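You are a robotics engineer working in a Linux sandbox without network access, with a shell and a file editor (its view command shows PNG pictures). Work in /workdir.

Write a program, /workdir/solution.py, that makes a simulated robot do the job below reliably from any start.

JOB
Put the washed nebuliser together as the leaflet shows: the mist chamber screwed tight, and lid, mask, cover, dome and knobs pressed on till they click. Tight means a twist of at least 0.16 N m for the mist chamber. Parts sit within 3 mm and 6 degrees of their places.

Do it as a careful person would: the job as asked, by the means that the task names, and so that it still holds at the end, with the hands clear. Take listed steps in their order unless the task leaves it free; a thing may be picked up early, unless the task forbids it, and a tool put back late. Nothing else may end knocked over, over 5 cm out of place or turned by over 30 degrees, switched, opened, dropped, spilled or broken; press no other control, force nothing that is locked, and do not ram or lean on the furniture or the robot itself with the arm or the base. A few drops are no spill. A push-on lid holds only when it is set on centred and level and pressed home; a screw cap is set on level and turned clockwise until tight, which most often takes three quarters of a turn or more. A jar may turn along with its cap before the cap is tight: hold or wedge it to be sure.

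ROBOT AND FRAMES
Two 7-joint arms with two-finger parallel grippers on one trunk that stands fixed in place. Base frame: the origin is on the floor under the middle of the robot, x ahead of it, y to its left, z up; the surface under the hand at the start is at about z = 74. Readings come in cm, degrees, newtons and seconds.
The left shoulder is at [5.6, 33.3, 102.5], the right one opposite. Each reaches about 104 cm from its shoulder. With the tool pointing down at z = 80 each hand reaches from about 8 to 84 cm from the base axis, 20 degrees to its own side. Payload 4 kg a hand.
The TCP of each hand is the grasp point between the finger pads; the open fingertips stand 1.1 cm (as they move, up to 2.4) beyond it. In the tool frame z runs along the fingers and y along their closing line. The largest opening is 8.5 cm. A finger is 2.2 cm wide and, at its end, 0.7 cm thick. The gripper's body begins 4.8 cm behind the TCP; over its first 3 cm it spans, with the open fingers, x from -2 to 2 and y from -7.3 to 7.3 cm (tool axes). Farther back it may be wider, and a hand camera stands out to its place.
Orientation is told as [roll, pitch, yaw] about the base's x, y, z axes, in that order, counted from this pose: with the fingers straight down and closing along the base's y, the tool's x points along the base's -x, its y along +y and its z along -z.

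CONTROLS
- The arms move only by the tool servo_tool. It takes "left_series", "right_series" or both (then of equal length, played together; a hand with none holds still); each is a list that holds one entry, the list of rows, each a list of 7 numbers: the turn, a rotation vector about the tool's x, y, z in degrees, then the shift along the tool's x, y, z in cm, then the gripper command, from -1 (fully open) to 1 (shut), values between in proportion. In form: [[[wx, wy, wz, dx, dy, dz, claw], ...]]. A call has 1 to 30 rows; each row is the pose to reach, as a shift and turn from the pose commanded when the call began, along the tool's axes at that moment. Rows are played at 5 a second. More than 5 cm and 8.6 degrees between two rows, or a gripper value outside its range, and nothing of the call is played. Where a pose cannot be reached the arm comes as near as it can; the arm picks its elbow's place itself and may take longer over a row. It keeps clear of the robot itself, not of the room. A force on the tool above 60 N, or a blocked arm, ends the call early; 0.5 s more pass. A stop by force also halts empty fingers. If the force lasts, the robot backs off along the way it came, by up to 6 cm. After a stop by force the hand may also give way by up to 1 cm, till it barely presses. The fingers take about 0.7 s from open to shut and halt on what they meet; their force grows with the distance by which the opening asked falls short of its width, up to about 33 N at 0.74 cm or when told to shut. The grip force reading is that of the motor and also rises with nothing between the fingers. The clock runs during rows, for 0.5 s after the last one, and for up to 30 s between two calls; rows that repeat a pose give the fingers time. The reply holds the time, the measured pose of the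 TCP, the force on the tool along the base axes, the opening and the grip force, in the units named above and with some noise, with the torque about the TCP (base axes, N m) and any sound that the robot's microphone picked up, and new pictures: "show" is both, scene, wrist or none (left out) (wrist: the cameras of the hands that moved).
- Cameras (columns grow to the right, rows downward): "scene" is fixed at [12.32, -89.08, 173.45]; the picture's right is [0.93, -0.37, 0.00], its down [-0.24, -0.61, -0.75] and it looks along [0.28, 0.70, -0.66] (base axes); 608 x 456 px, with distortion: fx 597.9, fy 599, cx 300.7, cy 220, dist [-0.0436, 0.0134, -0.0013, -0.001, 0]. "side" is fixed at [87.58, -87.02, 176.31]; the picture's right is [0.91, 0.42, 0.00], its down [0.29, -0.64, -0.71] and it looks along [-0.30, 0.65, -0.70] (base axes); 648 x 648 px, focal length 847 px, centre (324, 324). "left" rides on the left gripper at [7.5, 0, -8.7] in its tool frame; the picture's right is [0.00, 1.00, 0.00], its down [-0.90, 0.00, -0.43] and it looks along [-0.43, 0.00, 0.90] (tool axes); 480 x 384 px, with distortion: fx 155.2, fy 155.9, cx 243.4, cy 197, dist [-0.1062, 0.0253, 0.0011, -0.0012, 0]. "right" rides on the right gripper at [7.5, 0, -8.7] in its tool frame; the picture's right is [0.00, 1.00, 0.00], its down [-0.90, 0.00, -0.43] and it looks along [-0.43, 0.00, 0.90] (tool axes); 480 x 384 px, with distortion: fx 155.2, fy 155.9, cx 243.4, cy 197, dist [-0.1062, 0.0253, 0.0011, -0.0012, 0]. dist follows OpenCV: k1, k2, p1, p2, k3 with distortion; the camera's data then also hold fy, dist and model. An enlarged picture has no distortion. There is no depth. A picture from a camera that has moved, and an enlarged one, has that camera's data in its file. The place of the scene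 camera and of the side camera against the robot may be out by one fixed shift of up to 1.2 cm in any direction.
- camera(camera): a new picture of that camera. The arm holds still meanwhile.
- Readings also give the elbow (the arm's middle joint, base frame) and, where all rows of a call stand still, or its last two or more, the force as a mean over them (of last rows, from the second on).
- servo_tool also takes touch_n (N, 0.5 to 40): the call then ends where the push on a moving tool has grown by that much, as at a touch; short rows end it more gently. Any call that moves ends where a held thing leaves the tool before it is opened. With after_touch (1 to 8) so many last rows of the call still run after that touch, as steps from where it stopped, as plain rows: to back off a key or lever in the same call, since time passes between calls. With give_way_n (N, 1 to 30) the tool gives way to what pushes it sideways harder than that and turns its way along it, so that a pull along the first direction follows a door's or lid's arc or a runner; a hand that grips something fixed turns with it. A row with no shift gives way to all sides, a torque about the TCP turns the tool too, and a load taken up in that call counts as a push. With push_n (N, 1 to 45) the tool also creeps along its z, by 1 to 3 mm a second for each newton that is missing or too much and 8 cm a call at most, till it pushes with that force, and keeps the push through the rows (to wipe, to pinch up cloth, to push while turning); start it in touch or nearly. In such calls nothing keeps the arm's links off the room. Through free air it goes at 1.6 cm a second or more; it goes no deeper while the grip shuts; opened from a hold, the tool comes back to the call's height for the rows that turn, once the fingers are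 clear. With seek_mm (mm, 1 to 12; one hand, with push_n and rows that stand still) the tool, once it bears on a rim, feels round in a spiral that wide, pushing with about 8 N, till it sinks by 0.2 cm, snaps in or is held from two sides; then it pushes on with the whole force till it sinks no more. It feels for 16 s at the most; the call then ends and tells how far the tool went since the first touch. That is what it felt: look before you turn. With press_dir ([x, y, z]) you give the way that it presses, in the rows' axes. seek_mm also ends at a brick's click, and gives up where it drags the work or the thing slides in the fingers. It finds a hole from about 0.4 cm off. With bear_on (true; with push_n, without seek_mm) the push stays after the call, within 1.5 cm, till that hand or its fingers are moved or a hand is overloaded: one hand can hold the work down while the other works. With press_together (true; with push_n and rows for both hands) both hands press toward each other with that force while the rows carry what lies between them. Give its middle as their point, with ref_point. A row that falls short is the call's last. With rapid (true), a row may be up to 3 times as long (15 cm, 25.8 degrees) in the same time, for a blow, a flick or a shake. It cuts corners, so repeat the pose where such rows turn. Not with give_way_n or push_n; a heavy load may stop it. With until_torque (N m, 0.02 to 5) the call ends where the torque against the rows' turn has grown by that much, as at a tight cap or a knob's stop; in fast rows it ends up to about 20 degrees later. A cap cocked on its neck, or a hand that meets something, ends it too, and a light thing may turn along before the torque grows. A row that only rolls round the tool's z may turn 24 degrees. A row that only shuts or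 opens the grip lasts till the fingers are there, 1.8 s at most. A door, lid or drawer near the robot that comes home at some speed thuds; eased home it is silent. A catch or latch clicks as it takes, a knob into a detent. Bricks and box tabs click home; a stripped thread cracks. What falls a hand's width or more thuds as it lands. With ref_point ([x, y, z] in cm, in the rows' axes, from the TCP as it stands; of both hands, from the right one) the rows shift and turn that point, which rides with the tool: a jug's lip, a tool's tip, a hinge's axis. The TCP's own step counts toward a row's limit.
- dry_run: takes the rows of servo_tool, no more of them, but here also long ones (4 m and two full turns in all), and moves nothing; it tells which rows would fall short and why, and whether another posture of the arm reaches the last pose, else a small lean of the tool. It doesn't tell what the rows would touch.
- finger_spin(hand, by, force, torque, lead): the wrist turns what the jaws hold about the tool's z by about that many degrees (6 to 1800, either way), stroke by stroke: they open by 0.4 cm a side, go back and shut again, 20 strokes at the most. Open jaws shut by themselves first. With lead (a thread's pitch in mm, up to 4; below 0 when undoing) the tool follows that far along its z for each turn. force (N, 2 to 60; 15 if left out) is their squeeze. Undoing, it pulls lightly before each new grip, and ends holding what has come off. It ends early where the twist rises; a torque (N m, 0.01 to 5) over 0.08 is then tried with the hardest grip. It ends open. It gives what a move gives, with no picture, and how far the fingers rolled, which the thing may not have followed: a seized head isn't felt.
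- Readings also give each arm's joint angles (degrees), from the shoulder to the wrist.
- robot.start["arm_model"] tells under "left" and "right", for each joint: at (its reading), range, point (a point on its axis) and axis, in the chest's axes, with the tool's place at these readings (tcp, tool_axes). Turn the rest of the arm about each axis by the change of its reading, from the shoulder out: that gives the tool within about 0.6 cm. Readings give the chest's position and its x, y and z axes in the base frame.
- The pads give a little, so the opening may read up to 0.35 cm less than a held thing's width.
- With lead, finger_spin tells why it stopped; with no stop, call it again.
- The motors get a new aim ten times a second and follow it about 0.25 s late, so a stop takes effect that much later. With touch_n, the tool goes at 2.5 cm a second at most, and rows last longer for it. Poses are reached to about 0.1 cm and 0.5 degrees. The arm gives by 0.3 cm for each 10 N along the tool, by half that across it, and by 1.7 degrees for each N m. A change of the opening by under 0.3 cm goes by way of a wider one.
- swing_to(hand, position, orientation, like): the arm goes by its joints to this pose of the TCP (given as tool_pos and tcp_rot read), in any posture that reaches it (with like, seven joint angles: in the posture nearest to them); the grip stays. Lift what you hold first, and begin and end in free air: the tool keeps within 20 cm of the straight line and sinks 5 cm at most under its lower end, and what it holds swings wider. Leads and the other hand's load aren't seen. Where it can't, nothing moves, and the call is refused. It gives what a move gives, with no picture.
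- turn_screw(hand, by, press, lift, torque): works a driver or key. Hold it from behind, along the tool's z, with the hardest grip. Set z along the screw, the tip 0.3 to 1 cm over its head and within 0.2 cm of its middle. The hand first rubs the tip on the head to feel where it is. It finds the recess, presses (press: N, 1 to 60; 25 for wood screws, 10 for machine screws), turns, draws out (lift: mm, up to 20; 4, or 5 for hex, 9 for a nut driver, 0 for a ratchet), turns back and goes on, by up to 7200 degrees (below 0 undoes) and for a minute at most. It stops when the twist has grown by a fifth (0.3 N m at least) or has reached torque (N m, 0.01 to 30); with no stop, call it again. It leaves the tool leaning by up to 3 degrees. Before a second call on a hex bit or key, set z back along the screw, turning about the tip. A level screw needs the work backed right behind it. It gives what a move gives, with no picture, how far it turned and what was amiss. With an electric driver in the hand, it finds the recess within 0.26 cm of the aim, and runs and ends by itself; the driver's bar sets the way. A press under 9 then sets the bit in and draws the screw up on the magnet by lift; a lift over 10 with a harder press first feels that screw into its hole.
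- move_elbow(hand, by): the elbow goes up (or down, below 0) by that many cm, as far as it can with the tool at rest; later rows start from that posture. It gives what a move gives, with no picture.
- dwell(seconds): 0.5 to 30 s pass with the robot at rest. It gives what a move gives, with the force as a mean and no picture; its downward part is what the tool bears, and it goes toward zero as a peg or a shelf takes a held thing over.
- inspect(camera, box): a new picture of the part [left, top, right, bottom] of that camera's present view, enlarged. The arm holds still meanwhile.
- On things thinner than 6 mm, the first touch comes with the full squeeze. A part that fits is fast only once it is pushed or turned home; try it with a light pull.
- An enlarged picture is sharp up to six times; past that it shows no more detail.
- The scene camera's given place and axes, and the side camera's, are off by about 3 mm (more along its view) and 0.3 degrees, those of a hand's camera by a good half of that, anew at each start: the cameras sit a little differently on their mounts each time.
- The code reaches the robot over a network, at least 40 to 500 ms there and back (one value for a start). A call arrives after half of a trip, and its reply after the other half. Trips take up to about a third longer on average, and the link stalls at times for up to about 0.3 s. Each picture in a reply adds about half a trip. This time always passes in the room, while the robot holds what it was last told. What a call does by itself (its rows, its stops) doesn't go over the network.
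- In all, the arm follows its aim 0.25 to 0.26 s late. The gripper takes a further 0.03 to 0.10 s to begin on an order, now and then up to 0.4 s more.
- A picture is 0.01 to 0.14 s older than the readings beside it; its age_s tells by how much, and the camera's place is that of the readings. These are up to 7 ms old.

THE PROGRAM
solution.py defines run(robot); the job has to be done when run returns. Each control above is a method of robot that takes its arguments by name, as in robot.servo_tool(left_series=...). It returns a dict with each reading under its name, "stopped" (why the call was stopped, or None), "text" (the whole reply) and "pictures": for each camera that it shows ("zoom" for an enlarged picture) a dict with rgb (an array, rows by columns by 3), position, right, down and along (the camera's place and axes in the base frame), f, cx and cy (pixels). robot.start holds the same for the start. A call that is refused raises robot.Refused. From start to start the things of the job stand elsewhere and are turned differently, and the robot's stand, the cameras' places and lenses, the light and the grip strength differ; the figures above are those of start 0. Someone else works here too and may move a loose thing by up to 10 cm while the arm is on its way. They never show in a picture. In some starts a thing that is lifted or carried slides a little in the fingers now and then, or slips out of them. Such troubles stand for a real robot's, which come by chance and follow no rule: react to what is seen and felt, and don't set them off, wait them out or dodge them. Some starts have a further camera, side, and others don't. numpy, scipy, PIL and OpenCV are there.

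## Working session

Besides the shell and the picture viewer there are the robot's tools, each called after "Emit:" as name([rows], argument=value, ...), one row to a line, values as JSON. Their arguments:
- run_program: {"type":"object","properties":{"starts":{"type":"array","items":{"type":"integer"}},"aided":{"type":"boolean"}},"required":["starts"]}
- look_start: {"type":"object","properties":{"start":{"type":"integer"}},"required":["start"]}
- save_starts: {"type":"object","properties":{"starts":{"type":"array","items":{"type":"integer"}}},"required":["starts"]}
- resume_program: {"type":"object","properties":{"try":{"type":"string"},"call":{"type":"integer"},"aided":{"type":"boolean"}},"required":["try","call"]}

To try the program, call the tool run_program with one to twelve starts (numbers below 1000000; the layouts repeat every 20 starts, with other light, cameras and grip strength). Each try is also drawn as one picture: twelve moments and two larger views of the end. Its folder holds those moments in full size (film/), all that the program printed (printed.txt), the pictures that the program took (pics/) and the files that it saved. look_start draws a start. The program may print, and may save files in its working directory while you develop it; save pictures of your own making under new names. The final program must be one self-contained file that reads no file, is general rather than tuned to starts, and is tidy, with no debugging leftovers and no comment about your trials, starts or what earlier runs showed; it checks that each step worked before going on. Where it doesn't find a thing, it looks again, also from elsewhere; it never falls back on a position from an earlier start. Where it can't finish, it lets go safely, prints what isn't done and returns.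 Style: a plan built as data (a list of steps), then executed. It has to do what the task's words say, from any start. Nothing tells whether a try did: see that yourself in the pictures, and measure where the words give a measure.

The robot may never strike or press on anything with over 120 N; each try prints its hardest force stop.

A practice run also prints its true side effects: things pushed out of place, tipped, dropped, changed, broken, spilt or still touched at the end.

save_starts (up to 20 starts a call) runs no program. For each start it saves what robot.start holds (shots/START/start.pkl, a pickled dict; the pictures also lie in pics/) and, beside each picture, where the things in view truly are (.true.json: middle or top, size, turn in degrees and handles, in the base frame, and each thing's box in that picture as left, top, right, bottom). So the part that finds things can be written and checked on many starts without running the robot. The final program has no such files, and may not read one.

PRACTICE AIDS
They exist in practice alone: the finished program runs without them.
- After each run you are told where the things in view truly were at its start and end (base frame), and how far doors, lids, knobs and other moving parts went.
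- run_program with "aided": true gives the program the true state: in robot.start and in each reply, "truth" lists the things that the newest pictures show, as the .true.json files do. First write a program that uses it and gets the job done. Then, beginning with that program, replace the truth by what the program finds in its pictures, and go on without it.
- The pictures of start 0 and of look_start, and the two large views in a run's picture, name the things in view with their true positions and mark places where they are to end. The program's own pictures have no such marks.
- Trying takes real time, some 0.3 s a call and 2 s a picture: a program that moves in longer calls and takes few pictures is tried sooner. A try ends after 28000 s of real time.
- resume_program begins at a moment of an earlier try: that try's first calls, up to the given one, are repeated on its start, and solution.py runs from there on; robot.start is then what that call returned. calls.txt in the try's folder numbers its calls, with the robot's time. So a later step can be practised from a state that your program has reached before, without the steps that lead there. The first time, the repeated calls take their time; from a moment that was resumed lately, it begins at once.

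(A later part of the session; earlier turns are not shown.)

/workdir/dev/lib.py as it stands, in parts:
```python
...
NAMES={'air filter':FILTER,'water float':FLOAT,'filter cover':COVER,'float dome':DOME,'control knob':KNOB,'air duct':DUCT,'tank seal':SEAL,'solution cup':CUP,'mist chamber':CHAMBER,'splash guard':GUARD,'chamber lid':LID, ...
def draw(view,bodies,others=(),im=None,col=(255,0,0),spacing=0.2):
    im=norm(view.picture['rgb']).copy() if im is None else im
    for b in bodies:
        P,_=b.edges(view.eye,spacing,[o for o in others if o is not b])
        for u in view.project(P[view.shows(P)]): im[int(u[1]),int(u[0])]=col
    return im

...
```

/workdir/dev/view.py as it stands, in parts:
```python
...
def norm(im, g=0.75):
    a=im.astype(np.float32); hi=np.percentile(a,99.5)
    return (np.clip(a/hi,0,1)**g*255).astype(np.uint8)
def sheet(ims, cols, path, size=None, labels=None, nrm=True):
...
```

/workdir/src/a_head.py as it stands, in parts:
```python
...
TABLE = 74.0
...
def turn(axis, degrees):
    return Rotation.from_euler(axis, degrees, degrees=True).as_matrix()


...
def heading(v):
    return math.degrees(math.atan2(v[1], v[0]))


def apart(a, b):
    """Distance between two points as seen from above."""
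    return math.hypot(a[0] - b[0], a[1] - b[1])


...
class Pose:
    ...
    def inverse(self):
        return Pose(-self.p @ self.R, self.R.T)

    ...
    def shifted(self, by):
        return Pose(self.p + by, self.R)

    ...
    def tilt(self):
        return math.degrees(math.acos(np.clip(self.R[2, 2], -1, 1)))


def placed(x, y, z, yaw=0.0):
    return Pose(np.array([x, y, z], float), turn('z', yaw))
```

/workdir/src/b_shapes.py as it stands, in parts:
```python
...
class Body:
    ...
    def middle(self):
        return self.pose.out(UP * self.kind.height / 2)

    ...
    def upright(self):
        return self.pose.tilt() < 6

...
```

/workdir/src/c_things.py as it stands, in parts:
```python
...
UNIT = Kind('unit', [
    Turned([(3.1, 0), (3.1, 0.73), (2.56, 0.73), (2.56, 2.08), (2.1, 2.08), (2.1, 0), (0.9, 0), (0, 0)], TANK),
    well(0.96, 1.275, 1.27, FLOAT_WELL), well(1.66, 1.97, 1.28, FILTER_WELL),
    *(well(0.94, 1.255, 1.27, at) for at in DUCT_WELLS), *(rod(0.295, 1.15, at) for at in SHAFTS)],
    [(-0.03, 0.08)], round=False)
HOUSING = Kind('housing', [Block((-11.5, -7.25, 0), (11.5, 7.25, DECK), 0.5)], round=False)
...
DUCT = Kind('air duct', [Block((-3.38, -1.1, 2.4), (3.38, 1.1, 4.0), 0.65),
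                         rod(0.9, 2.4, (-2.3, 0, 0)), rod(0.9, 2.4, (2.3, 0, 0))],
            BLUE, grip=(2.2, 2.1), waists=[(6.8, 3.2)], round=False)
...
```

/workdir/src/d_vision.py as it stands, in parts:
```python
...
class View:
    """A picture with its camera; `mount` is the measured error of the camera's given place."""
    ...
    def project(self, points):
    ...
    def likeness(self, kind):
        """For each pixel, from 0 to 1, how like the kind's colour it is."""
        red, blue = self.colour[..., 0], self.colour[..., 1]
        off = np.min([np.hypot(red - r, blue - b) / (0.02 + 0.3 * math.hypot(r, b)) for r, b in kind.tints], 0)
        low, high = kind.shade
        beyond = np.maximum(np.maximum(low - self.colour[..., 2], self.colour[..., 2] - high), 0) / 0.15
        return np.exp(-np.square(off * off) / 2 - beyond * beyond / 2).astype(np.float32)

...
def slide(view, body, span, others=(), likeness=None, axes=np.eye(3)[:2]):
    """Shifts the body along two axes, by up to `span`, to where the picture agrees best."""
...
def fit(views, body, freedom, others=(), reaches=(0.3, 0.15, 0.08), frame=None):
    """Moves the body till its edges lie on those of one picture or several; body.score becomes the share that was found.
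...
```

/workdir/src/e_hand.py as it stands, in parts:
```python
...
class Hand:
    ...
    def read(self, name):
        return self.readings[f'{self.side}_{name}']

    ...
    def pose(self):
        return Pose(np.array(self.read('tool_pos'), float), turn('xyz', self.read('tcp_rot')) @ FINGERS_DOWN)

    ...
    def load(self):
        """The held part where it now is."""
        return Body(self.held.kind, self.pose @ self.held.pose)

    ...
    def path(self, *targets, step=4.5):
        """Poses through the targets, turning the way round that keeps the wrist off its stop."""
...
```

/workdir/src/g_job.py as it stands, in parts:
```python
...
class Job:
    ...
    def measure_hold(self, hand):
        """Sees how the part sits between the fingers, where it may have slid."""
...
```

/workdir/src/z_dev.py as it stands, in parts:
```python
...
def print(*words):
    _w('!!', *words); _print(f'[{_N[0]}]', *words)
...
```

```bash
cd /workdir && python dev/sum.py 020; for s in 55 57 40; do echo == $s; grep -n -E "duct" runs/020_start$s/log.txt | cut -c1-260; done; echo; grep -n -E "unit|mount|survey" runs/020_start56/log.txt | cut -c1-250
```

```text
== 020_start40
 | filte t0.02 P2:0.01 | float t0.04 P2:0.03 | cover | cover t1.21 t-0.01 P12:-0.01 | dome H[20]0.95,-0.06,-0.06,3.0S t1.19 t1.2 SEEK-0.06 P12:-0.06 | knob t-0. P12:-0.01 | knob | knob H[32]0.78,-0.0,0.13,0.1 t0.88 t0.91 SEEK-0.1 P12:-0.1 | duct H[37]0.8,-0.97,-0.02,28.3S <it has slid in the fin> | duct <it left the fingers> | duct t0. P2:0. c0.93,-0.15 | seal t0.07 P2:0.06 | cup | cup t0.05 P2:0.05 | chamb | chamb t0.35 spin511.0:0.05 | guard t-0.01 P2:-0.01 | lid t0.1 P12:-0.02 | mask t-0. P12:-0.01 <The nebuliser is put t>
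== 020_start53
 | filte t1.14 t0.06 P2:0.05 | float t0.08 P2:0.07 | cover t1.17 t1.18 SEEK-0.04 P12:-0.04 | dome t1.22 t-0.01 P12:-0.01 | knob H[23]0.83,0.01,0.23,0.6 t0.9 t0.91 SEEK-0.24 P12:-0.24 | knob t1.04 t0.03 P12:0.03 | duct t1.12 t-0.01 P2:-0.01 c0.91,-0.18 | seal t0.01 P2:0. | cup t-0.09 P2:-0.09 | chamb t1.63 t0.38 spin521.0:0.08 | guard t-0.08 P2:-0.1 | lid t0.55 t0.14 P12:0.01 | mask t2.02 t0.04 P12:0.03 <The nebuliser is put t>
== 020_start55
 | filte t0.19 P2:0.19 c0.83,0.14 | float <it left the fingers> | float t0.14 P2:0.14 | cover t0.02 P12:0.02 | dome t0.02 P12:0.03 | knob t0.99 t1.19 SEEK0.01 P12:0.01 | knob t1.22 t0.98 SEEK0.05 P12:0.05 | duct H[40]0.92,-0.74,-0.77,21.8S <it has slid in the fin> | duct H[44]0.8,0.0,0.21,0.5 t0.09 P2:0.09 | seal H[49]0.95,0.04,-0.13,0.2 t0.11 P2:0.11 | cup t0.06 P2:0.07 c0.92,0.14 | chamb g0.58 t0.46 spin530.0:0.09 | guard t-0.05 P2:-0.08 | lid | lid t0.58 t0.55 SEEK0.14 P12:0.04 | mask t0.04 P12:0.04 <The nebuliser is put t>
== 020_start56
 | filte t0.46 t0.07 P2:0.07 | float t-0. P2:-0.01 | cover | cover t-0. P12:-0.01 | dome | dome t0.04 P12:0.04 | knob t0.02 P12:0.02 | knob t-0.07 P12:-0.07 | duct t0.02 P2:0.02 | seal t0.5 t0.49 SEEK-0.01 P2:0.01 | cup t0.03 P2:0.06 | chamb t0.36 spin533.0:0. c0.89,-0.13 | guard H[58]0.97,-0.18,-0.0,2.3S t1.96 t0.02 P2:-0. | lid t0.16 P12:0.03 | mask t2.07 t0.05 P12:0.03 <The nebuliser is put t>
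== 020_start57
 | filte t-0.02 P2:-0.02 c0.68,0.15 | float t0.03 P2:0.03 | cover t0.04 P12:-0.01 | dome t0.04 P12:-0.05 | knob t0.01 P12:-0.07 | knob t0.97 t-0.02 P12:-0.04 | duct g0.59 H[33]0.81,-0.55,-1.04,30.5S <it has slid in the fin> | duct t-0.01 P2:-0.02 c0.89,-0.13 | seal t0.57 t0.47 SEEK-0.07 P2:-0.06 | cup t0. P2:-0.02 | chamb t0.41 spin530.0:0.06 c0.84,-0.15 | guard t-0.01 P2:-0.02 | lid t0.49 t0.17 P12:0.13 P20:-0.47 | mask t1.94 t-0.01 P12:-0.04 c0.83,-0.13 <The nebuliser is put t>
== 020_start59
 | filte t0.05 P2:0.05 | float t0.06 P2:0.05 | cover t1.3 t0.04 P12:0.04 | dome t1.45 t1.3 SEEK0.07 P12:0.07 | knob t0.08 P12:0.08 | knob t0.18 P12:0.09 | duct t0. P2:-0.01 c0.93,-0.16 | seal t0.64 t0.54 SEEK0.03 P2:0.06 | cup t0.08 P2:0.08 | chamb t0.4 spin526.0:-0.01 | guard t-0.08 P2:-0.08 | lid t0.58 t0.22 P12:0.11 | mask t0.08 P12:-0.06 <The nebuliser is put t>
== 55
25:#    survey dome 0.83 lid 0.77 knob 0.68 float 0.68 knob 0.67 guard 0.65 seal 0.65 mask 0.65 cup 0.64 chamber 0.64 filter 0.63 duct 0.59 cover 0.59
194:#[38] pick air duct right 0.77 [ 0.2  -0.31  0.  ] 1.8 2.0
201:#[40] hold air duct (0.7, array([0.02, 0.  , 0.14]), 0.4) (0.92, array([-0.74, -0.01, -0.77]), 21.8) SLID
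202:!! air duct: it has slid in the fingers
215:#[42] pick air duct right 0.91 [0.06 0.1  0.  ] 0.9 2.0
222:#[44] hold air duct (0.8, array([ 0.  , -0.01,  0.21]), 0.5) (0.86, array([-1.11, -0.03, -0.62]), 22.1) 
== 57
25:#    survey lid 0.73 guard 0.73 filter 0.72 cup 0.72 knob 0.70 seal 0.68 knob 0.67 mask 0.67 float 0.66 dome 0.59 chamber 0.55 cover 0.52 duct 0.37
164:#[31] pick air duct right 0.63 [-0.75 -0.12  0.  ] 2.0 2.0
171:#[33] hold air duct (0.58, array([-0.  ,  0.05,  0.02]), 0.1) (0.81, array([-0.55,  0.03, -1.04]), 30.5) SLID
172:!! air duct: it has slid in the fingers
186:#[35] pick air duct right 0.86 [-0.13  0.57  0.  ] 1.8 2.0
192:#[37] hold air duct (0.84, array([ 0.01, -0.01,  0.04]), 0.2) (0.81, array([-0.46, -0.01, -0.5 ]), 23.1) 
== 40
25:#    survey lid 0.77 seal 0.75 chamber 0.73 cup 0.71 knob 0.71 guard 0.71 filter 0.70 duct 0.68 cover 0.68 knob 0.65 float 0.65 dome 0.63 mask 0.63
201:#[35] pick air duct right 0.8 [-0.04  0.    0.  ] 1.7 2.0
208:#[37] hold air duct (0.58, array([-0.01,  0.02,  0.15]), 0.1) (0.8, array([-0.97,  0.07, -0.02]), 28.3) SLID
209:!! air duct: it has slid in the fingers
223:#[39] pick air duct right 0.73 [-0.01  0.    0.  ] 1.8 2.0
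229:!! air duct: it left the fingers
237:#[42] search air duct [] [array([ 54.  , -13.61,  76.7 ])]
241:#[43] examine air duct 0.59 0.87 [ 54.   -13.61  76.7 ] [ 54.05 -14.04  75.84] 6
242:#[44] examine air duct 0.59 0.87 [ 54.   -13.61  76.7 ] [ 54.05 -14.04  75.84] 6
243:#[45] examine air duct 0.59 0.87 [ 54.   -13.61  76.7 ] [ 54.05 -14.04  75.84] 6
246:#[46] pick air duct right 0.74 [0.08 0.08 0.  ] 1.8 2.0
252:#[48] hold air duct (0.8, array([0.  , 0.05, 0.01]), 0.2) (0.83, array([-1.18,  0.06, -0.42]), 17.1) 

22:#[1] unit 0.79 [-1.18 -9.26  0.  ]
26:#    mount 3 [-0.11  0.09  0.06  0.01  0.14 -0.07]
32:#    mount 3 [-0.04  0.05 -0.13 -0.07  0.16  0.13]
33:#    survey lid 0.80 knob 0.77 seal 0.76 guard 0.75 float 0.71 duct 0.68 knob 0.68 filter 0.65 cup 0.63 mask 0.61 dome 0.59 cover 0.54 chamber 0.51
```

```bash
cd /workdir && python - <<'E'
import sys,glob,numpy as np
sys.path.insert(0,'/workdir/dev')
from view import *
fs=[]
for s,ns in ((55,(38,39,40,44)),(57,(31,32,33,37)),(40,(35,36,37,48))):
    for n in ns: fs+=glob.glob(f'runs/020_start{s}/n{n:03d}*.jpg')
sheet([np.array(Image.open(f)) for f in fs],4,'/workdir/v/a.png',size=(480,384),labels=[f[9:-4] for f in fs],nrm=False)
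E
sed -n 1,24p runs/020_start56/log.txt | cut -c1-220
```

```text
1.3 r servo n=2  -> [42.23, -18.19, 106.85] [0.1, -0.1, 0.0] F[-0.4, 0.0, 0.8] w8.51 J[-14, 17, -48, 88, 12, 80, 145]
4.1 r swing n=0 {'hand': 'right', 'position': [38.0, -50.0, 104.0], 'orientation': [0.0, 0.0, -89.99999999999999], 'like': [-28.000859109246235, 20.0, 0.0, 85.0, 0.0, 75.0, 118.00085910924625]} -> [37.94, -50.1, 104.05] 
5.1 l servo n=2  -> [43.14, 15.91, 111.53] [0.0, 0.0, 0.0] F[-0.3, -0.8, -0.2] w8.54 J[6, 15, -26, 78, 6, 88, 149]
7.6 l swing n=0 {'hand': 'left', 'position': [38.0, 50.0, 104.0], 'orientation': [0.0, 0.0, 89.99999999999999], 'like': [-27.97292634931127, 20.0, 0.0, 85.0, 0.0, 75.0, 117.9729263493113]} -> [37.99, 50.02, 104.04] [-0.4
9.0 r servo n=4  -> [36.11, -55.48, 100.92] [-0.3, 0.0, -90.3] F[0.5, 0.6, -0.6] w8.51 J[-34, 12, 3, 100, 0, 68, 127]
11.5 r servo n=8  -> [60.12, -55.05, 101.01] [0.2, -0.3, -90.2] F[-1.5, -0.1, 0.3] w8.51 J[-22, 40, 0, 55, 0, 84, 112]
14.0 r servo n=8  -> [59.73, -31.84, 101.21] [-0.1, 0.1, -89.8] F[0.4, -0.4, 0.3] w8.51 J[0, 33, -1, 67, 1, 80, 89]
16.4 r servo n=8  -> [35.96, -31.38, 100.84] [0.2, 0.1, -89.8] F[0.7, -1.6, -0.4] w8.51 J[-1, 2, -4, 112, 0, 66, 87]
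18.7 r servo n=8  -> [35.77, -7.51, 100.99] [0.0, -0.2, -90.0] F[0.1, 0.8, -0.7] w8.51 J[25, 15, -20, 97, 6, 69, 44]
21.1 r servo n=8  -> [60.3, -7.51, 101.06] [-0.1, -0.2, -90.0] F[0.4, -0.6, 0.1] w8.51 J[20, 44, -13, 49, 9, 88, 60]
24.5 r servo n=13  -> [38.11, -49.88, 103.82] [0.0, 0.2, -90.1] F[-0.2, -0.1, 0.3] w8.51 J[-32, 9, -4, 98, 0, 73, 117]
25.6 l servo n=3  -> [35.96, 51.46, 101.05] [0.4, -0.1, 90.1] F[0.4, -0.4, 0.0] w8.54 J[-28, 8, 4, 104, 0, 68, 122]
28.0 l servo n=8  -> [60.08, 51.57, 100.97] [0.1, 0.1, 90.1] F[0.1, 0.6, 0.6] w8.54 J[-20, 38, -2, 58, 1, 84, 108]
30.2 l servo n=7  -> [59.86, 29.03, 100.75] [-0.1, -0.3, 89.9] F[0.3, 0.3, -0.3] w8.54 J[2, 34, -4, 68, 3, 79, 84]
32.5 l servo n=8  -> [36.02, 29.39, 101.04] [-0.2, 0.4, 89.9] F[0.1, 0.2, 0.2] w8.54 J[1, 2, -5, 112, 0, 66, 84]
37.2 l servo n=13  -> [52.23, -1.32, 93.11] [0.1, 0.3, 7.6] F[-0.1, -1.0, 0.0] w8.54 J[25, 44, -24, 66, 17, 73, 125]
40.0 l servo n=10  -> [47.5, 4.46, 95.85] [-0.2, -0.1, 67.1] F[-0.2, -0.5, 0.2] w8.54 J[28, 31, -11, 82, 6, 68, 73]
42.8 l servo n=10  -> [40.11, 3.37, 90.16] [0.1, 0.0, 127.7] F[0.6, 0.6, -0.1] w8.54 J[43, 28, 4, 98, -2, 54, 14]
50.4 l servo n=10  -> [37.27, -3.48, 92.98] [0.0, 0.2, -172.6] F[0.5, -0.3, -0.3] w8.54 J[61, 30, 18, 90, -10, 62, -48]
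62.7 l servo n=21  -> [50.67, 2.2, 89.94] [0.2, -0.2, 37.4] F[-0.7, -0.5, 0.3] w8.54 J[24, 41, -19, 78, 14, 64, 97]
75.4 l servo n=9  -> [44.81, 4.87, 100.82] [0.0, 0.2, 90.1] F[0.5, 0.2, -0.5] w8.54 J[30, 25, -9, 81, 4, 74, 51]
#[1] unit 0.79 [-1.18 -9.26  0.  ]
80.7 l servo n=14  -> [50.96, -11.61, 92.74] [0.3, 0.1, -0.2] F[-0.3, -0.5, -0.3] w8.54 J[36, 53, -26, 49, 21, 82, 125]
83.5 l servo n=10  -> [47.06, -5.59, 96.35] [-0.2, 0.2, 59.9] F[-0.3, -0.4, 0.7] w8.54 J[35, 39, -15, 67, 10, 75, 70]
```

View /workdir/v/a.png

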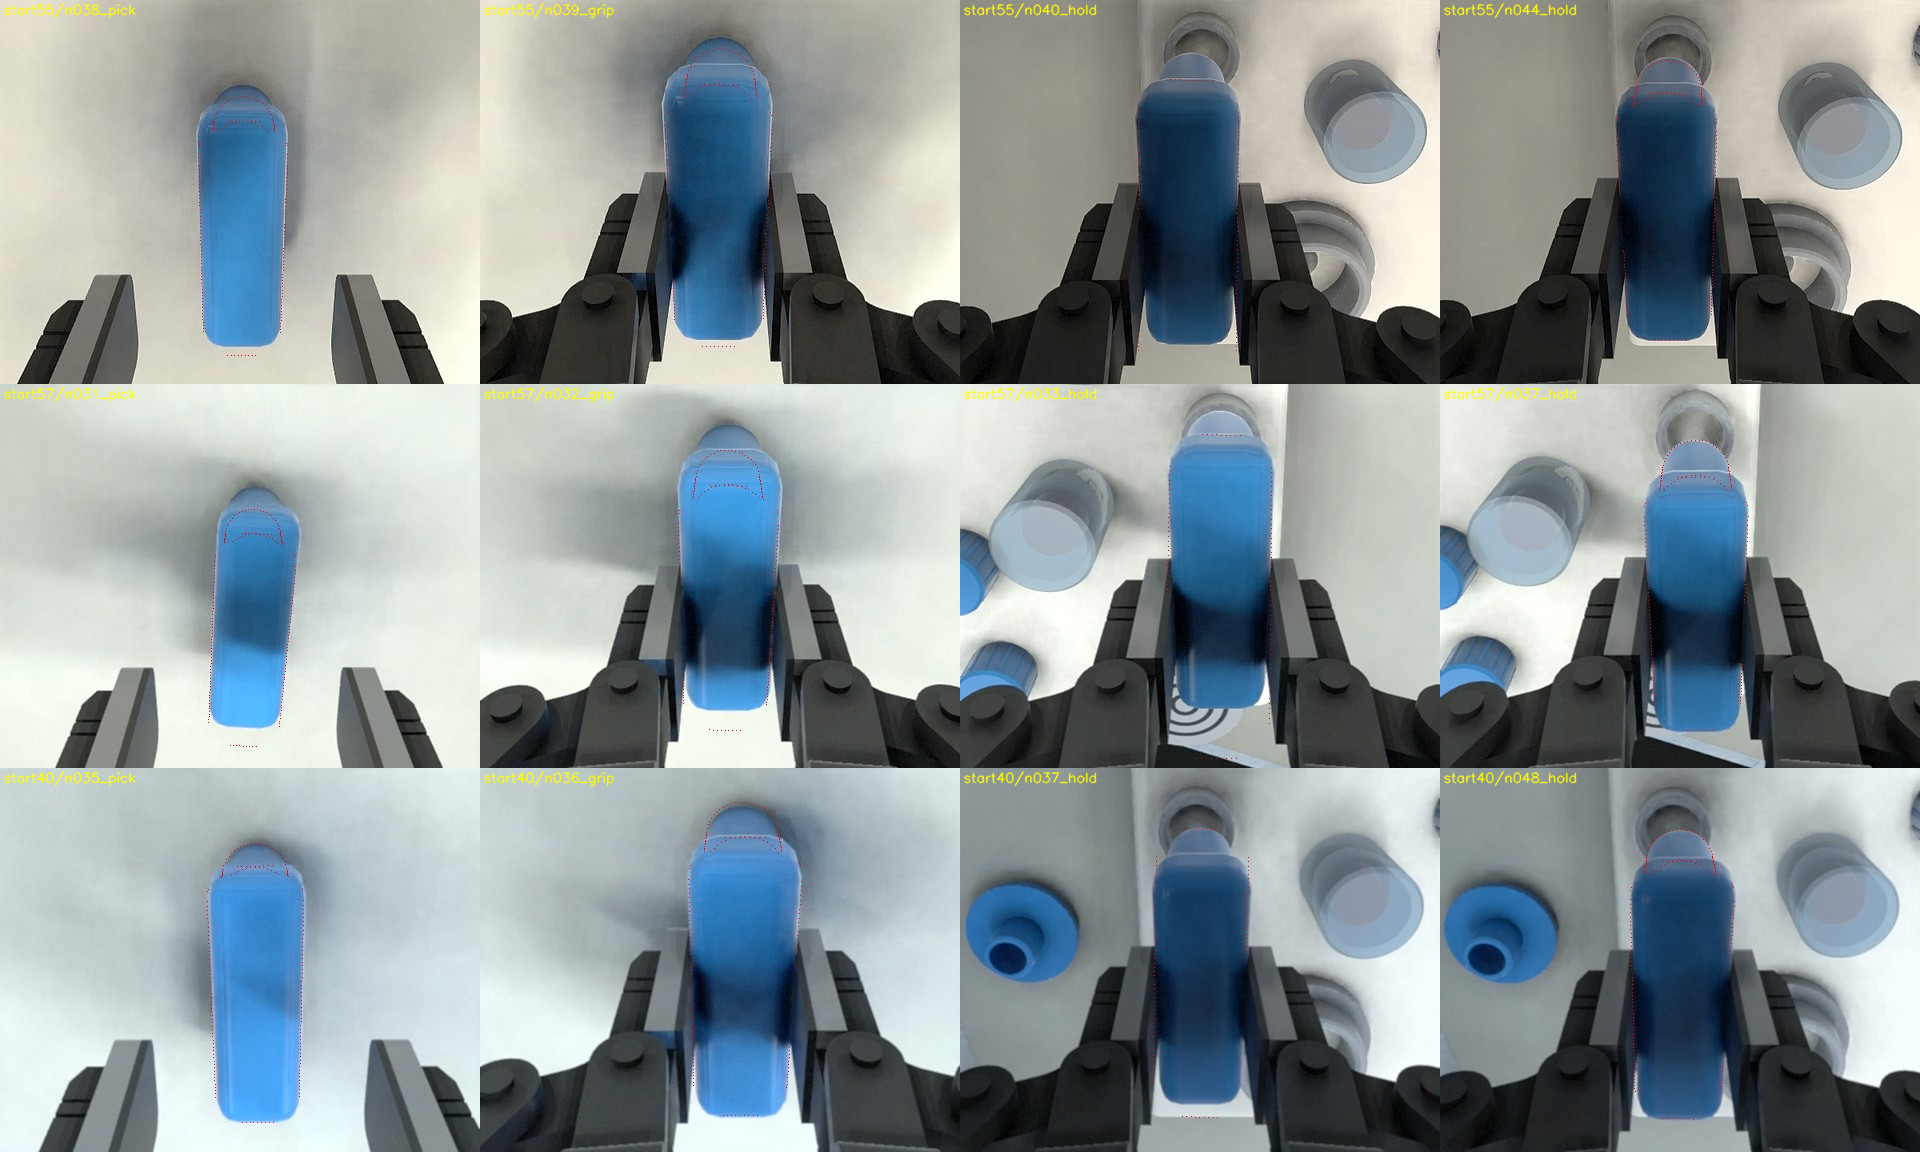

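```bash
cd /workdir && cat dev/holds.py dev/pick.py dev/lib.py; ls runs/*/notes.pkl | wc -l; du -sh runs; df -h . | tail -1
```

```text
exec(open('/workdir/dev/lib.py').read())
KN={k.name:k for k in list(NAMES.values())+[UNIT]}
for run in sys.argv[1:]:
  for d in sorted(glob.glob(f'/workdir/runs/{run}*')):
    L=pickle.load(open(d+'/notes.pkl','rb'))
    for i,(tag,picture,cp,cR,bodies,others,truth) in enumerate(L):
        if tag!='hold' or not truth: continue
        name,p,R,score=bodies[0]; b=Body(KN[name],Pose(p,R))
        tool=[Pose(o[1],o[2]) for o in others if o[0]=='fingers'][0]
        t=[t for t in truth if NAMES.get(t['name']) is b.kind]
        if not t: print(i+1,name,'not in truth'); continue
        t=min(t,key=lambda t:np.linalg.norm(np.array(t['centre'])-b.middle))
        print(d[-7:],i+1,name.ljust(13),'truth-est',(np.array(t['centre'])-b.middle)@tool.R,'tilt',t['tilt'],round(b.pose.tilt(),1),'score',round(score,2),'truth in tool',tool.into(t['centre']))
exec(open('/workdir/dev/lib.py').read())
from multiprocessing import Pool
cv2.setNumThreads(1)
KN={k.name:k for k in list(NAMES.values())+[UNIT,HOUSING]}
def one(d):
    out=[]; rs=np.random.RandomState(1)
    L=pickle.load(open(d+'/notes.pkl','rb')); log=open(d+'/log.txt').read()
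    for i,(tag,picture,cp,cR,bodies,others,truth) in enumerate(L):
        if tag!='pick' or not truth: continue
        line=[l for l in log.split('\n') if l.startswith(f'#[{i+1}] pick')][0]
        kind=KN[' '.join(line.split()[2:4])]
        v=View(picture); v.camera=Pose(cp,cR); v.eye=cp
        c=v.on_level(v.size/2,TABLE+kind.height/2)
        ts=[t for t in truth if NAMES.get(t['name']) is kind and apart(t['centre'],c)<2.5]
        t=ts[0] if ts else None
        prior=placed(*(np.array(t['centre'][:2] if t else c[:2])+rs.uniform(-.6,.6,2)),TABLE,(t['yaw']+rs.uniform(-4,4)) if t else 0)
        seen=slide(v,Body(kind,prior),1.2,(),v.likeness(kind))
        fit(v,seen,[.4,.4,0,0,0,10*(not kind.round)])
        out.append((d[-11:],i+1,kind.name,t is not None,seen.score,colouring(v,seen),apart(seen.middle,t['centre']) if t else 0))
    return out
with Pool(2) as p: R=sum(p.map(one,sorted(glob.glob('/workdir/runs/01[3-5]*')),1),[])
for k in NAMES.values():
    a=np.array([r[4:] for r in R if r[2]==k.name and r[3]])
    print(k.name.ljust(13),len(a),'score',np.sort(a[:,0])[:3],'col',np.sort(a[:,1])[:3],'err',np.sort(a[:,2])[-3:])
for r in R:
    if not r[3]: print(r[:3],np.array(r[4:6]))
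import glob,pickle,sys,time
sys.path.insert(0,'/workdir/dev')
for f in sorted(glob.glob('/workdir/src/[a-y]_*.py')): exec(compile(open(f).read(),f,'exec'))
from view import sheet,norm
NAMES={'air filter':FILTER,'water float':FLOAT,'filter cover':COVER,'float dome':DOME,'control knob':KNOB,'air duct':DUCT,'tank seal':SEAL,'solution cup':CUP,'mist chamber':CHAMBER,'splash guard':GUARD,'chamber lid':LID,'round face mask':MASK}
def draw(view,bodies,others=(),im=None,col=(255,0,0),spacing=0.2):
    im=norm(view.picture['rgb']).copy() if im is None else im
    for b in bodies:
        P,_=b.edges(view.eye,spacing,[o for o in others if o is not b])
        for u in view.project(P[view.shows(P)]): im[int(u[1]),int(u[0])]=col
    return im

import json
from PIL import Image
np.set_printoptions(precision=2, suppress=True, legacy='1.25')
def pic(run,n,cam='zoom'):
    d=glob.glob(f'/workdir/runs/{run}*')[0]
    p=json.load(open(f'{d}/pics/{n:03d}_{cam}.json')); p['rgb']=np.array(Image.open(f'{d}/pics/{n:03d}_{cam}.png'))[...,:3]
    return p
def zooms(run):
    d=glob.glob(f'/workdir/runs/{run}*')[0]
    return sorted(int(f.split('/')[-1][:3]) for f in glob.glob(d+'/pics/*_zoom.png'))
31
2.9G	runs
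/dev/vda        252G  4.5G   77G   6% /
```

```bash
cd /workdir && cat > dev/duct.py <<'E'
exec(open('/workdir/dev/lib.py').read())
R=[]
for d in sorted(glob.glob('/workdir/runs/0[12]*')):
    try: L=pickle.load(open(d+'/notes.pkl','rb'))
    except Exception: continue
    log=open(d+'/log.txt').read().split('\n')
    for i,(tag,picture,cp,cR,bodies,others,truth) in enumerate(L):
        if tag in('pick','grip','hold','check') and bodies and bodies[0][0]=='air duct':
            R.append((d.split('/')[-1],i+1,tag,picture,cp,cR,bodies,others,truth))
pickle.dump(R,open('/workdir/dev/duct.pkl','wb'))
for d,n,tag,picture,cp,cR,bodies,others,truth in R:
    b=Body(DUCT,Pose(*bodies[0][1:3])); t=[t for t in truth or [] if t['name']=='air duct']
    if t and tag in('pick','hold'): print(d,n,tag,round(bodies[0][3],2),(np.array(t[0]['centre'])-b.middle)@b.pose.R,t[0]['tilt'],round(b.pose.tilt(),1))
E
OMP_NUM_THREADS=1 python dev/duct.py
```

```text
Traceback (most recent call last):
  File "/workdir/dev/duct.py", line 7, in <module>
    for i,(tag,picture,cp,cR,bodies,others,truth) in enumerate(L):
          ^^^^^^^^^^^^^^^^^^^^^^^^^^^^^^^^^^^^^^^
ValueError: not enough values to unpack (expected 7, got 6)
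```

```bash
cd /workdir && sed -i 's/^    log=open.*/    if not L or len(L[0])!=7: continue/' dev/duct.py && OMP_NUM_THREADS=1 python dev/duct.py
```

```text
013_start0 29 pick 0.61 [ 0.08 -0.13  0.  ] 0 0.0
013_start0 30 hold 0.79 [-0.03 -0.08 -0.01] 1 0.9
013_start1 27 pick 0.53 [0.09 0.04 0.  ] 0 0.0
013_start1 28 hold 0.88 [0.06 0.   0.03] 0 0.6
013_start9 27 pick 0.66 [0.05 0.06 0.  ] 0 0.0
013_start9 28 hold 0.89 [-0.02  0.07 -0.01] 0 0.5
014_start0 35 pick 0.57 [ 0.08 -0.06  0.  ] 0 0.0
014_start0 37 hold 0.79 [ 0.05 -0.07  0.06] 0 0.2
014_start2 31 pick 0.55 [-0.13  0.15  0.  ] 0 0.0
014_start2 33 hold 0.93 [-0.13  0.14  0.01] 0 1.5
014_start4 31 pick 0.54 [0.01 0.09 0.  ] 0 0.0
014_start4 33 hold 0.85 [-0.09  0.01  0.09] 0 1.4
014_start5 31 pick 0.6 [-0.04 -0.04  0.  ] 0 0.0
014_start5 33 hold 0.87 [-0.04  0.06 -0.03] 0 1.4
014_start6 31 pick 0.56 [0.01 0.04 0.  ] 0 0.0
014_start6 33 hold 0.71 [-0.03 -0.05 -0.12] 0 1.0
014_start7 31 pick 0.09 [-0.01  0.01  0.  ] 0 0.0
014_start7 33 pick 0.6 [0.02 0.1  0.  ] 0 0.0
014_start7 35 hold 0.87 [0.01 0.06 0.  ] 0 2.0
014_start8 33 pick 0.51 [ 0.03 -0.03  0.  ] 0 0.0
014_start8 35 hold 0.74 [ 0.05  0.05 -0.12] 0 2.8
015_start10 31 pick 0.62 [ 0.05 -0.05  0.  ] 0 0.0
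015_start10 33 hold 0.81 [ 0.03 -0.06  0.08] 0 0.5
015_start11 31 pick 0.65 [-0.11  0.04  0.  ] 0 0.0
015_start11 33 hold 0.89 [ 0.03 -0.02 -0.04] 0 0.2
017_start12 36 pick 0.75 [-0.03  0.03  0.  ] 0 0.0
017_start12 38 hold 0.78 [ 0.01 -0.1  -0.13] 1 0.6
017_start12 50 pick 0.76 [ 0.51 -0.03  0.16] 0 4.9
017_start12 52 hold 0.66 [0.51 0.01 0.14] 0 4.9
017_start12 55 hold 0.82 [ 0.82 -0.06 -0.5 ] 5 24.8
017_start12 61 pick 0.87 [-0.12  0.06  0.  ] 0 0.0
017_start12 63 hold 0.77 [-0.06  0.01 -0.03] 0 0.3
017_start14 55 pick 0.73 [0.03 0.02 0.  ] 0 0.0
017_start14 57 hold 0.8 [ 0.02  0.03 -0.14] 0 0.2
017_start18 34 pick 0.84 [ 0.06 -0.1   0.  ] 0 0.0
017_start18 36 hold 0.83 [-0.01  0.    0.02] 0 0.2
018_start12 31 pick 0.72 [-0.03  0.04  0.  ] 0 0.0
018_start12 33 hold 0.77 [ 0.08 -0.   -0.04] 0 0.4
018_start14 33 pick 0.81 [0.02 0.07 0.  ] 0 0.0
018_start14 35 hold 0.78 [ 0.01  0.08 -0.19] 0 0.1
018_start18 31 pick 0.82 [ 0.06 -0.12  0.  ] 0 0.0
018_start18 33 hold 0.79 [-0.02 -0.03 -0.04] 0 0.1
019_start1 53 pick 0.73 [0.01 0.04 0.  ] 0 0.0
019_start1 55 hold 0.66 [ 0.1   0.02 -0.21] 0 0.5
019_start2 90 pick 0.79 [-0.12  0.14  0.  ] 0 0.0
019_start2 100 pick 0.82 [0.06 0.14 0.  ] 0 0.0
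019_start2 102 hold 0.78 [ 0.03 -0.03 -0.05] 1 0.2
019_start3 52 pick 0.85 [-0.01 -0.01  0.  ] 0 0.0
019_start3 59 pick 0.85 [0.06 0.06 0.  ] 0 0.0
019_start3 61 hold 0.46 [ 0.06 -0.36 -0.04] 0 0.2
019_start4 45 pick 0.82 [0.03 0.   0.  ] 0 0.0
019_start4 52 pick 0.87 [0.12 0.15 0.  ] 0 0.0
019_start4 54 hold 0.81 [0.06 0.09 0.03] 0 0.1
020_start40 35 pick 0.8 [0.04 0.03 0.  ] 0 0.0
020_start40 37 hold 0.8 [ 0.05  0.08 -0.22] 0 28.3
020_start40 39 pick 0.73 [-0.08  0.05  0.  ] 0 0.0
020_start40 46 pick 0.74 [-0.1 -0.1  0. ] 0 0.0
020_start40 48 hold 0.8 [-0.08 -0.09 -0.  ] 0 0.2
020_start53 31 pick 0.76 [-0.08  0.21  0.  ] 0 0.0
020_start53 33 hold 0.76 [-0.    0.09 -0.02] 1 0.1
020_start55 38 pick 0.77 [ 0.38 -0.05  0.  ] 0 0.0
020_start55 40 hold 0.92 [ 0.53 -0.06 -0.52] 0 21.8
020_start55 42 pick 0.91 [0.13 0.05 0.  ] 0 0.0
020_start55 44 hold 0.8 [ 0.08 -0.01 -0.02] 1 0.5
020_start56 36 pick 0.69 [-0.12  0.    0.  ] 0 0.0
020_start56 38 hold 0.74 [-0.13  0.01  0.02] 0 0.2
020_start57 31 pick 0.63 [ 0.85 -0.08  0.  ] 0 0.0
020_start57 33 hold 0.81 [ 0.77 -0.04 -0.62] 2 30.5
020_start57 35 pick 0.86 [-0.05 -0.07  0.  ] 0 0.0
020_start57 37 hold 0.84 [0.01 0.01 0.01] 0 0.2
020_start59 31 pick 0.75 [0.02 0.07 0.  ] 0 0.0
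020_start59 33 hold 0.82 [0.11 0.01 0.07] 1 0.5
```

```bash
cd /workdir && cat > dev/duct2.py <<'E'
exec(open('/workdir/dev/lib.py').read())
R=pickle.load(open('/workdir/dev/duct.pkl','rb'))
ims=[]
def mk(picture,cp,cR):
    v=View(picture); v.camera=Pose(cp,cR); v.eye=cp; return v
for d,n,tag,picture,cp,cR,bodies,others,truth in R:
    if (d,n) in (('020_start57',35),('020_start55',42),('020_start40',36)):
        v=mk(picture,cp,cR); b=Body(DUCT,Pose(*bodies[0][1:3])); ims.append(draw(v,[b],spacing=0.15))
L=pickle.load(open('/workdir/runs/020_start40/notes.pkl','rb'))
for n in (43,44,45):
    tag,picture,cp,cR,bodies,others,truth=L[n-1]; v=mk(picture,cp,cR)
    t=[t for t in truth if t['name']=='air duct'][0]; print(t)
    b=Body(DUCT,placed(*t['centre'][:2],TABLE,t['yaw']))
    im=draw(v,[b],spacing=0.15); c=v.project(b.middle).astype(int); ims.append(im[max(c[1]-120,0):c[1]+120,max(c[0]-150,0):c[0]+150])
sheet(ims,3,'/workdir/v/a.png',size=(640,512),nrm=False)
E
OMP_NUM_THREADS=1 python dev/duct2.py
```

```text
{'name': 'air duct', 'centre': [54.0, -13.9, 76.0], 'size': [6.8, 2.2, 4.0], 'yaw': 106.0, 'tilt': 0, 'foot_top_z': [74.0, 78.0]}
{'name': 'air duct', 'centre': [54.0, -13.9, 76.0], 'size': [6.8, 2.2, 4.0], 'yaw': 106.0, 'tilt': 0, 'foot_top_z': [74.0, 78.0]}
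{'name': 'air duct', 'centre': [54.0, -13.9, 76.0], 'size': [6.8, 2.2, 4.0], 'yaw': 106.0, 'tilt': 0, 'foot_top_z': [74.0, 78.0]}
```

View /workdir/v/a.png

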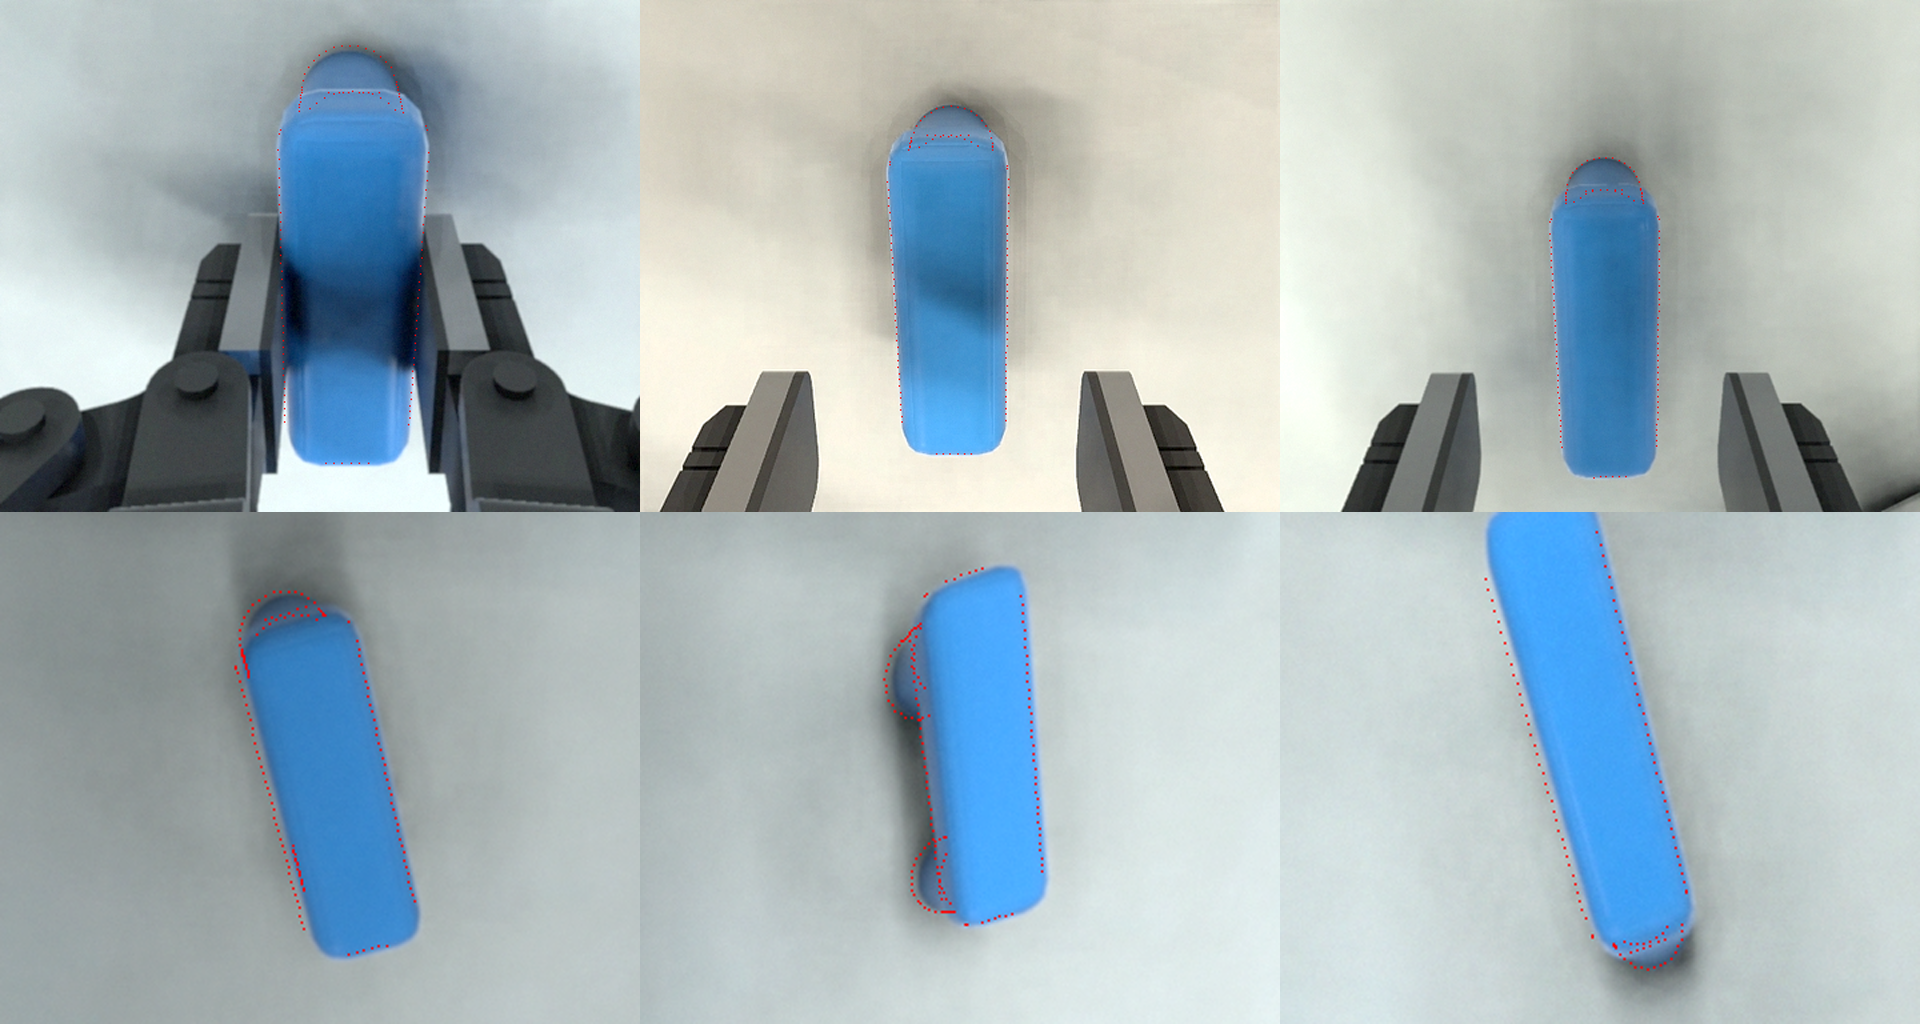

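```bash
cd /workdir && cat > dev/mkset.py <<'E'
exec(open('/workdir/dev/lib.py').read())
KN={k.name:k for k in NAMES.values()}
S=[]
for d in sorted(glob.glob('/workdir/runs/0*')):
    if d.split('/')[-1][:3]<'014': continue
    try: L=pickle.load(open(d+'/notes.pkl','rb'))
    except Exception: continue
    for i,e in enumerate(L):
        if e[0]=='hold' and e[6] and i>=2 and L[i-1][0]=='grip' and L[i-2][0]=='pick':
            S.append((d.split('/')[-1],i+1,L[i-2],L[i-1],e))
pickle.dump(S,open('/workdir/dev/set.pkl','wb')); print(len(S))
E
OMP_NUM_THREADS=1 python dev/mkset.py
cat > dev/evalset.py <<'E'
exec(open('/workdir/dev/lib.py').read())
from multiprocessing import Pool
cv2.setNumThreads(1)
KN={k.name:k for k in list(NAMES.values())+[UNIT,HOUSING]}
S=pickle.load(open('/workdir/dev/set.pkl','rb'))
only=sys.argv[1] if len(sys.argv)>1 else ''
def mk(e):
    v=View(e[1]); v.camera=Pose(e[2],e[3]); v.eye=e[2]; return v
def bodies(e): return [Body(fingers(round(o[3],1)) if o[0]=='fingers' else KN[o[0]],Pose(o[1],o[2])) for o in e[5]]
def tr(e,kind,near):
    ts=[t for t in e[6] or [] if NAMES.get(t['name']) is kind]
    return min(ts,key=lambda t:np.linalg.norm(np.array(t['centre'])-near)) if ts else None
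class H:
    def load(s): return Body(s.held.kind,s.pose@s.held.pose)
    def fingers(s): return s.f
    def look(s,*a): return s.v
def note(*a,**k): pass
def one(k):
    d,n,P,G,Hd=S[k]; kind=KN[P[4][0][0]]; rs=np.random.RandomState(k)
    if only not in kind.name: return None
    b=Body(kind,Pose(*P[4][0][1:3])); t=tr(P,kind,b.middle); th=tr(Hd,kind,Body(kind,Pose(*Hd[4][0][1:3])).middle)
    if not t or not th or not b.upright(): return None
    v=mk(P); hid=bodies(P); errs=[]
    for _ in range(3):
        prior=b.pose.shifted(np.append(np.array(t['centre'][:2])-b.middle[:2]+rs.uniform(-.5,.5,2),0))@placed(0,0,0,rs.uniform(-3,3))
        seen=slide(v,Body(kind,prior),1.2,hid,v.likeness(kind)); fit(v,seen,[.4,.4,0,0,0,10*(not kind.round)],hid)
        errs.append((apart(seen.middle,t['centre']),seen.score,seen))
    pe,ps,seen=max(errs,key=lambda e:e[0])
    f=bodies(G)[0]; R=seen.pose.R if not kind.round else turn('z',heading(f.pose.R[:,1])-90)
    g=fit(mk(G),Body(kind,Pose(seen.pose.p,R)),[.2,.2,0,0,0,2*(not kind.round)],[f])
    h=H(); h.f=bodies(Hd)[0]; h.pose=h.f.pose; h.v=mk(Hd); h.width=round(Hd[5][0][3],1); h.held=Body(kind,f.pose.inverse()@g.pose)
    j=Job.__new__(Job); j.strikes=0
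    try: j.measure_hold(h); slid=False
    except Setback: slid=True
    e=(np.array(th['centre'])-h.load().middle)@h.pose.R
    return d,n,kind.name,pe,ps,g.score,e,h.load().pose.tilt(),th['tilt'],slid
with Pool(2) as p: R=[r for r in p.map(one,range(len(S)),4) if r]
for k in NAMES.values():
    a=[r for r in R if r[2]==k.name]
    if a: print(k.name.ljust(13),len(a),'pick err',np.sort([r[3] for r in a])[-3:],'score',np.sort([r[4] for r in a])[:2],'hold xy',np.sort([np.hypot(*r[6][:2]) for r in a])[-3:],'z',np.sort([abs(r[6][2]) for r in a])[-3:],'tilt',np.sort([abs(r[7]-r[8]) for r in a])[-3:])
for r in R:
    if r[3]>.3 or np.linalg.norm(r[6])>.33 or abs(r[7]-r[8])>4 or r[8]>3 or r[9]: print(r[0],r[1],r[2],np.array(r[3:6]),r[6],round(r[7],1),r[8],r[9])
E
time OMP_NUM_THREADS=1 python dev/evalset.py
```

```text
331
air filter    27 pick err [0.1 0.1 0.1] score [0.82 0.83] hold xy [0.13 0.14 0.14] z [0.11 0.11 0.15] tilt [0.78 0.8  1.59]
water float   26 pick err [0.1  0.11 0.12] score [0.88 0.89] hold xy [0.11 0.12 0.14] z [0.12 0.15 0.18] tilt [0.7  0.78 1.  ]
filter cover  26 pick err [0.13 0.13 0.16] score [0.64 0.7 ] hold xy [0.12 0.12 0.13] z [0.11 0.14 0.16] tilt [0.5  0.57 0.58]
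float dome    26 pick err [0.1  0.1  0.15] score [0.81 0.86] hold xy [0.12 0.12 0.12] z [0.11 0.11 0.12] tilt [0.63 0.7  0.78]
control knob  51 pick err [0.18 0.2  0.6 ] score [0.59 0.93] hold xy [0.18 0.19 0.52] z [0.19 0.19 0.31] tilt [0.58 0.58 4.66]
air duct      30 pick err [0.54 0.61 1.06] score [0.66 0.67] hold xy [0.39 0.76 0.96] z [0.22 0.54 0.66] tilt [21.8  22.31 28.36]
tank seal     24 pick err [0.16 0.17 0.19] score [0.94 0.94] hold xy [0.21 0.23 0.28] z [0.1  0.11 0.12] tilt [0.86 0.86 0.86]
solution cup  24 pick err [0.16 0.17 0.19] score [0.89 0.89] hold xy [0.17 0.19 0.2 ] z [0.08 0.08 0.08] tilt [0.51 0.57 0.58]
mist chamber  28 pick err [0.2  0.21 0.25] score [0.56 0.66] hold xy [0.2  0.2  0.21] z [0.07 0.09 0.12] tilt [0.5  0.64 5.88]
splash guard  23 pick err [0.16 0.17 0.18] score [0.9  0.96] hold xy [0.16 0.18 0.18] z [0.19 0.2  0.21] tilt [0.72 0.8  2.3 ]
chamber lid   23 pick err [0.17 0.18 0.23] score [0.9  0.91] hold xy [0.17 0.2  0.22] z [0.11 0.16 0.17] tilt [0.57 0.68 0.72]
face mask     23 pick err [0.17 0.17 0.23] score [0.64 0.66] hold xy [0.15 0.16 0.18] z [0.11 0.12 0.13] tilt [0.55 0.59 0.64]
017_start12 52 air duct [1.06 0.66 0.72] [ 0.96 -0.02 -0.16] 4.9 0 False
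017_start14 275 mist chamber [0.09 0.66 0.63] [-0.18 -0.05  0.07] 14.8 15 True
017_start18 132 mist chamber [0.25 0.56 0.59] [0.11 0.07 0.12] 22.9 17 True
019_start1 50 control knob [0.1  0.96 0.96] [ 0.12  0.12 -0.15] 4.7 0 False
019_start2 87 control knob [0.6  0.59 0.5 ] [ 0.52 -0.07  0.03] 0.1 0 False
019_start3 61 air duct [0.47 0.67 0.43] [ 0.66 -0.38  0.05] 0.2 0 True
020_start40 37 air duct [0.07 0.8  0.81] [-0.06 -0.08  0.22] 28.4 0 True
020_start55 44 air duct [0.61 0.74 0.57] [0.26 0.02 0.66] 23.3 1 True
020_start59 33 air duct [0.54 0.7  0.64] [ 0.39 -0.    0.54] 22.8 1 True
real	3m10.978s
user	6m1.333s
sys	0m8.153s
```

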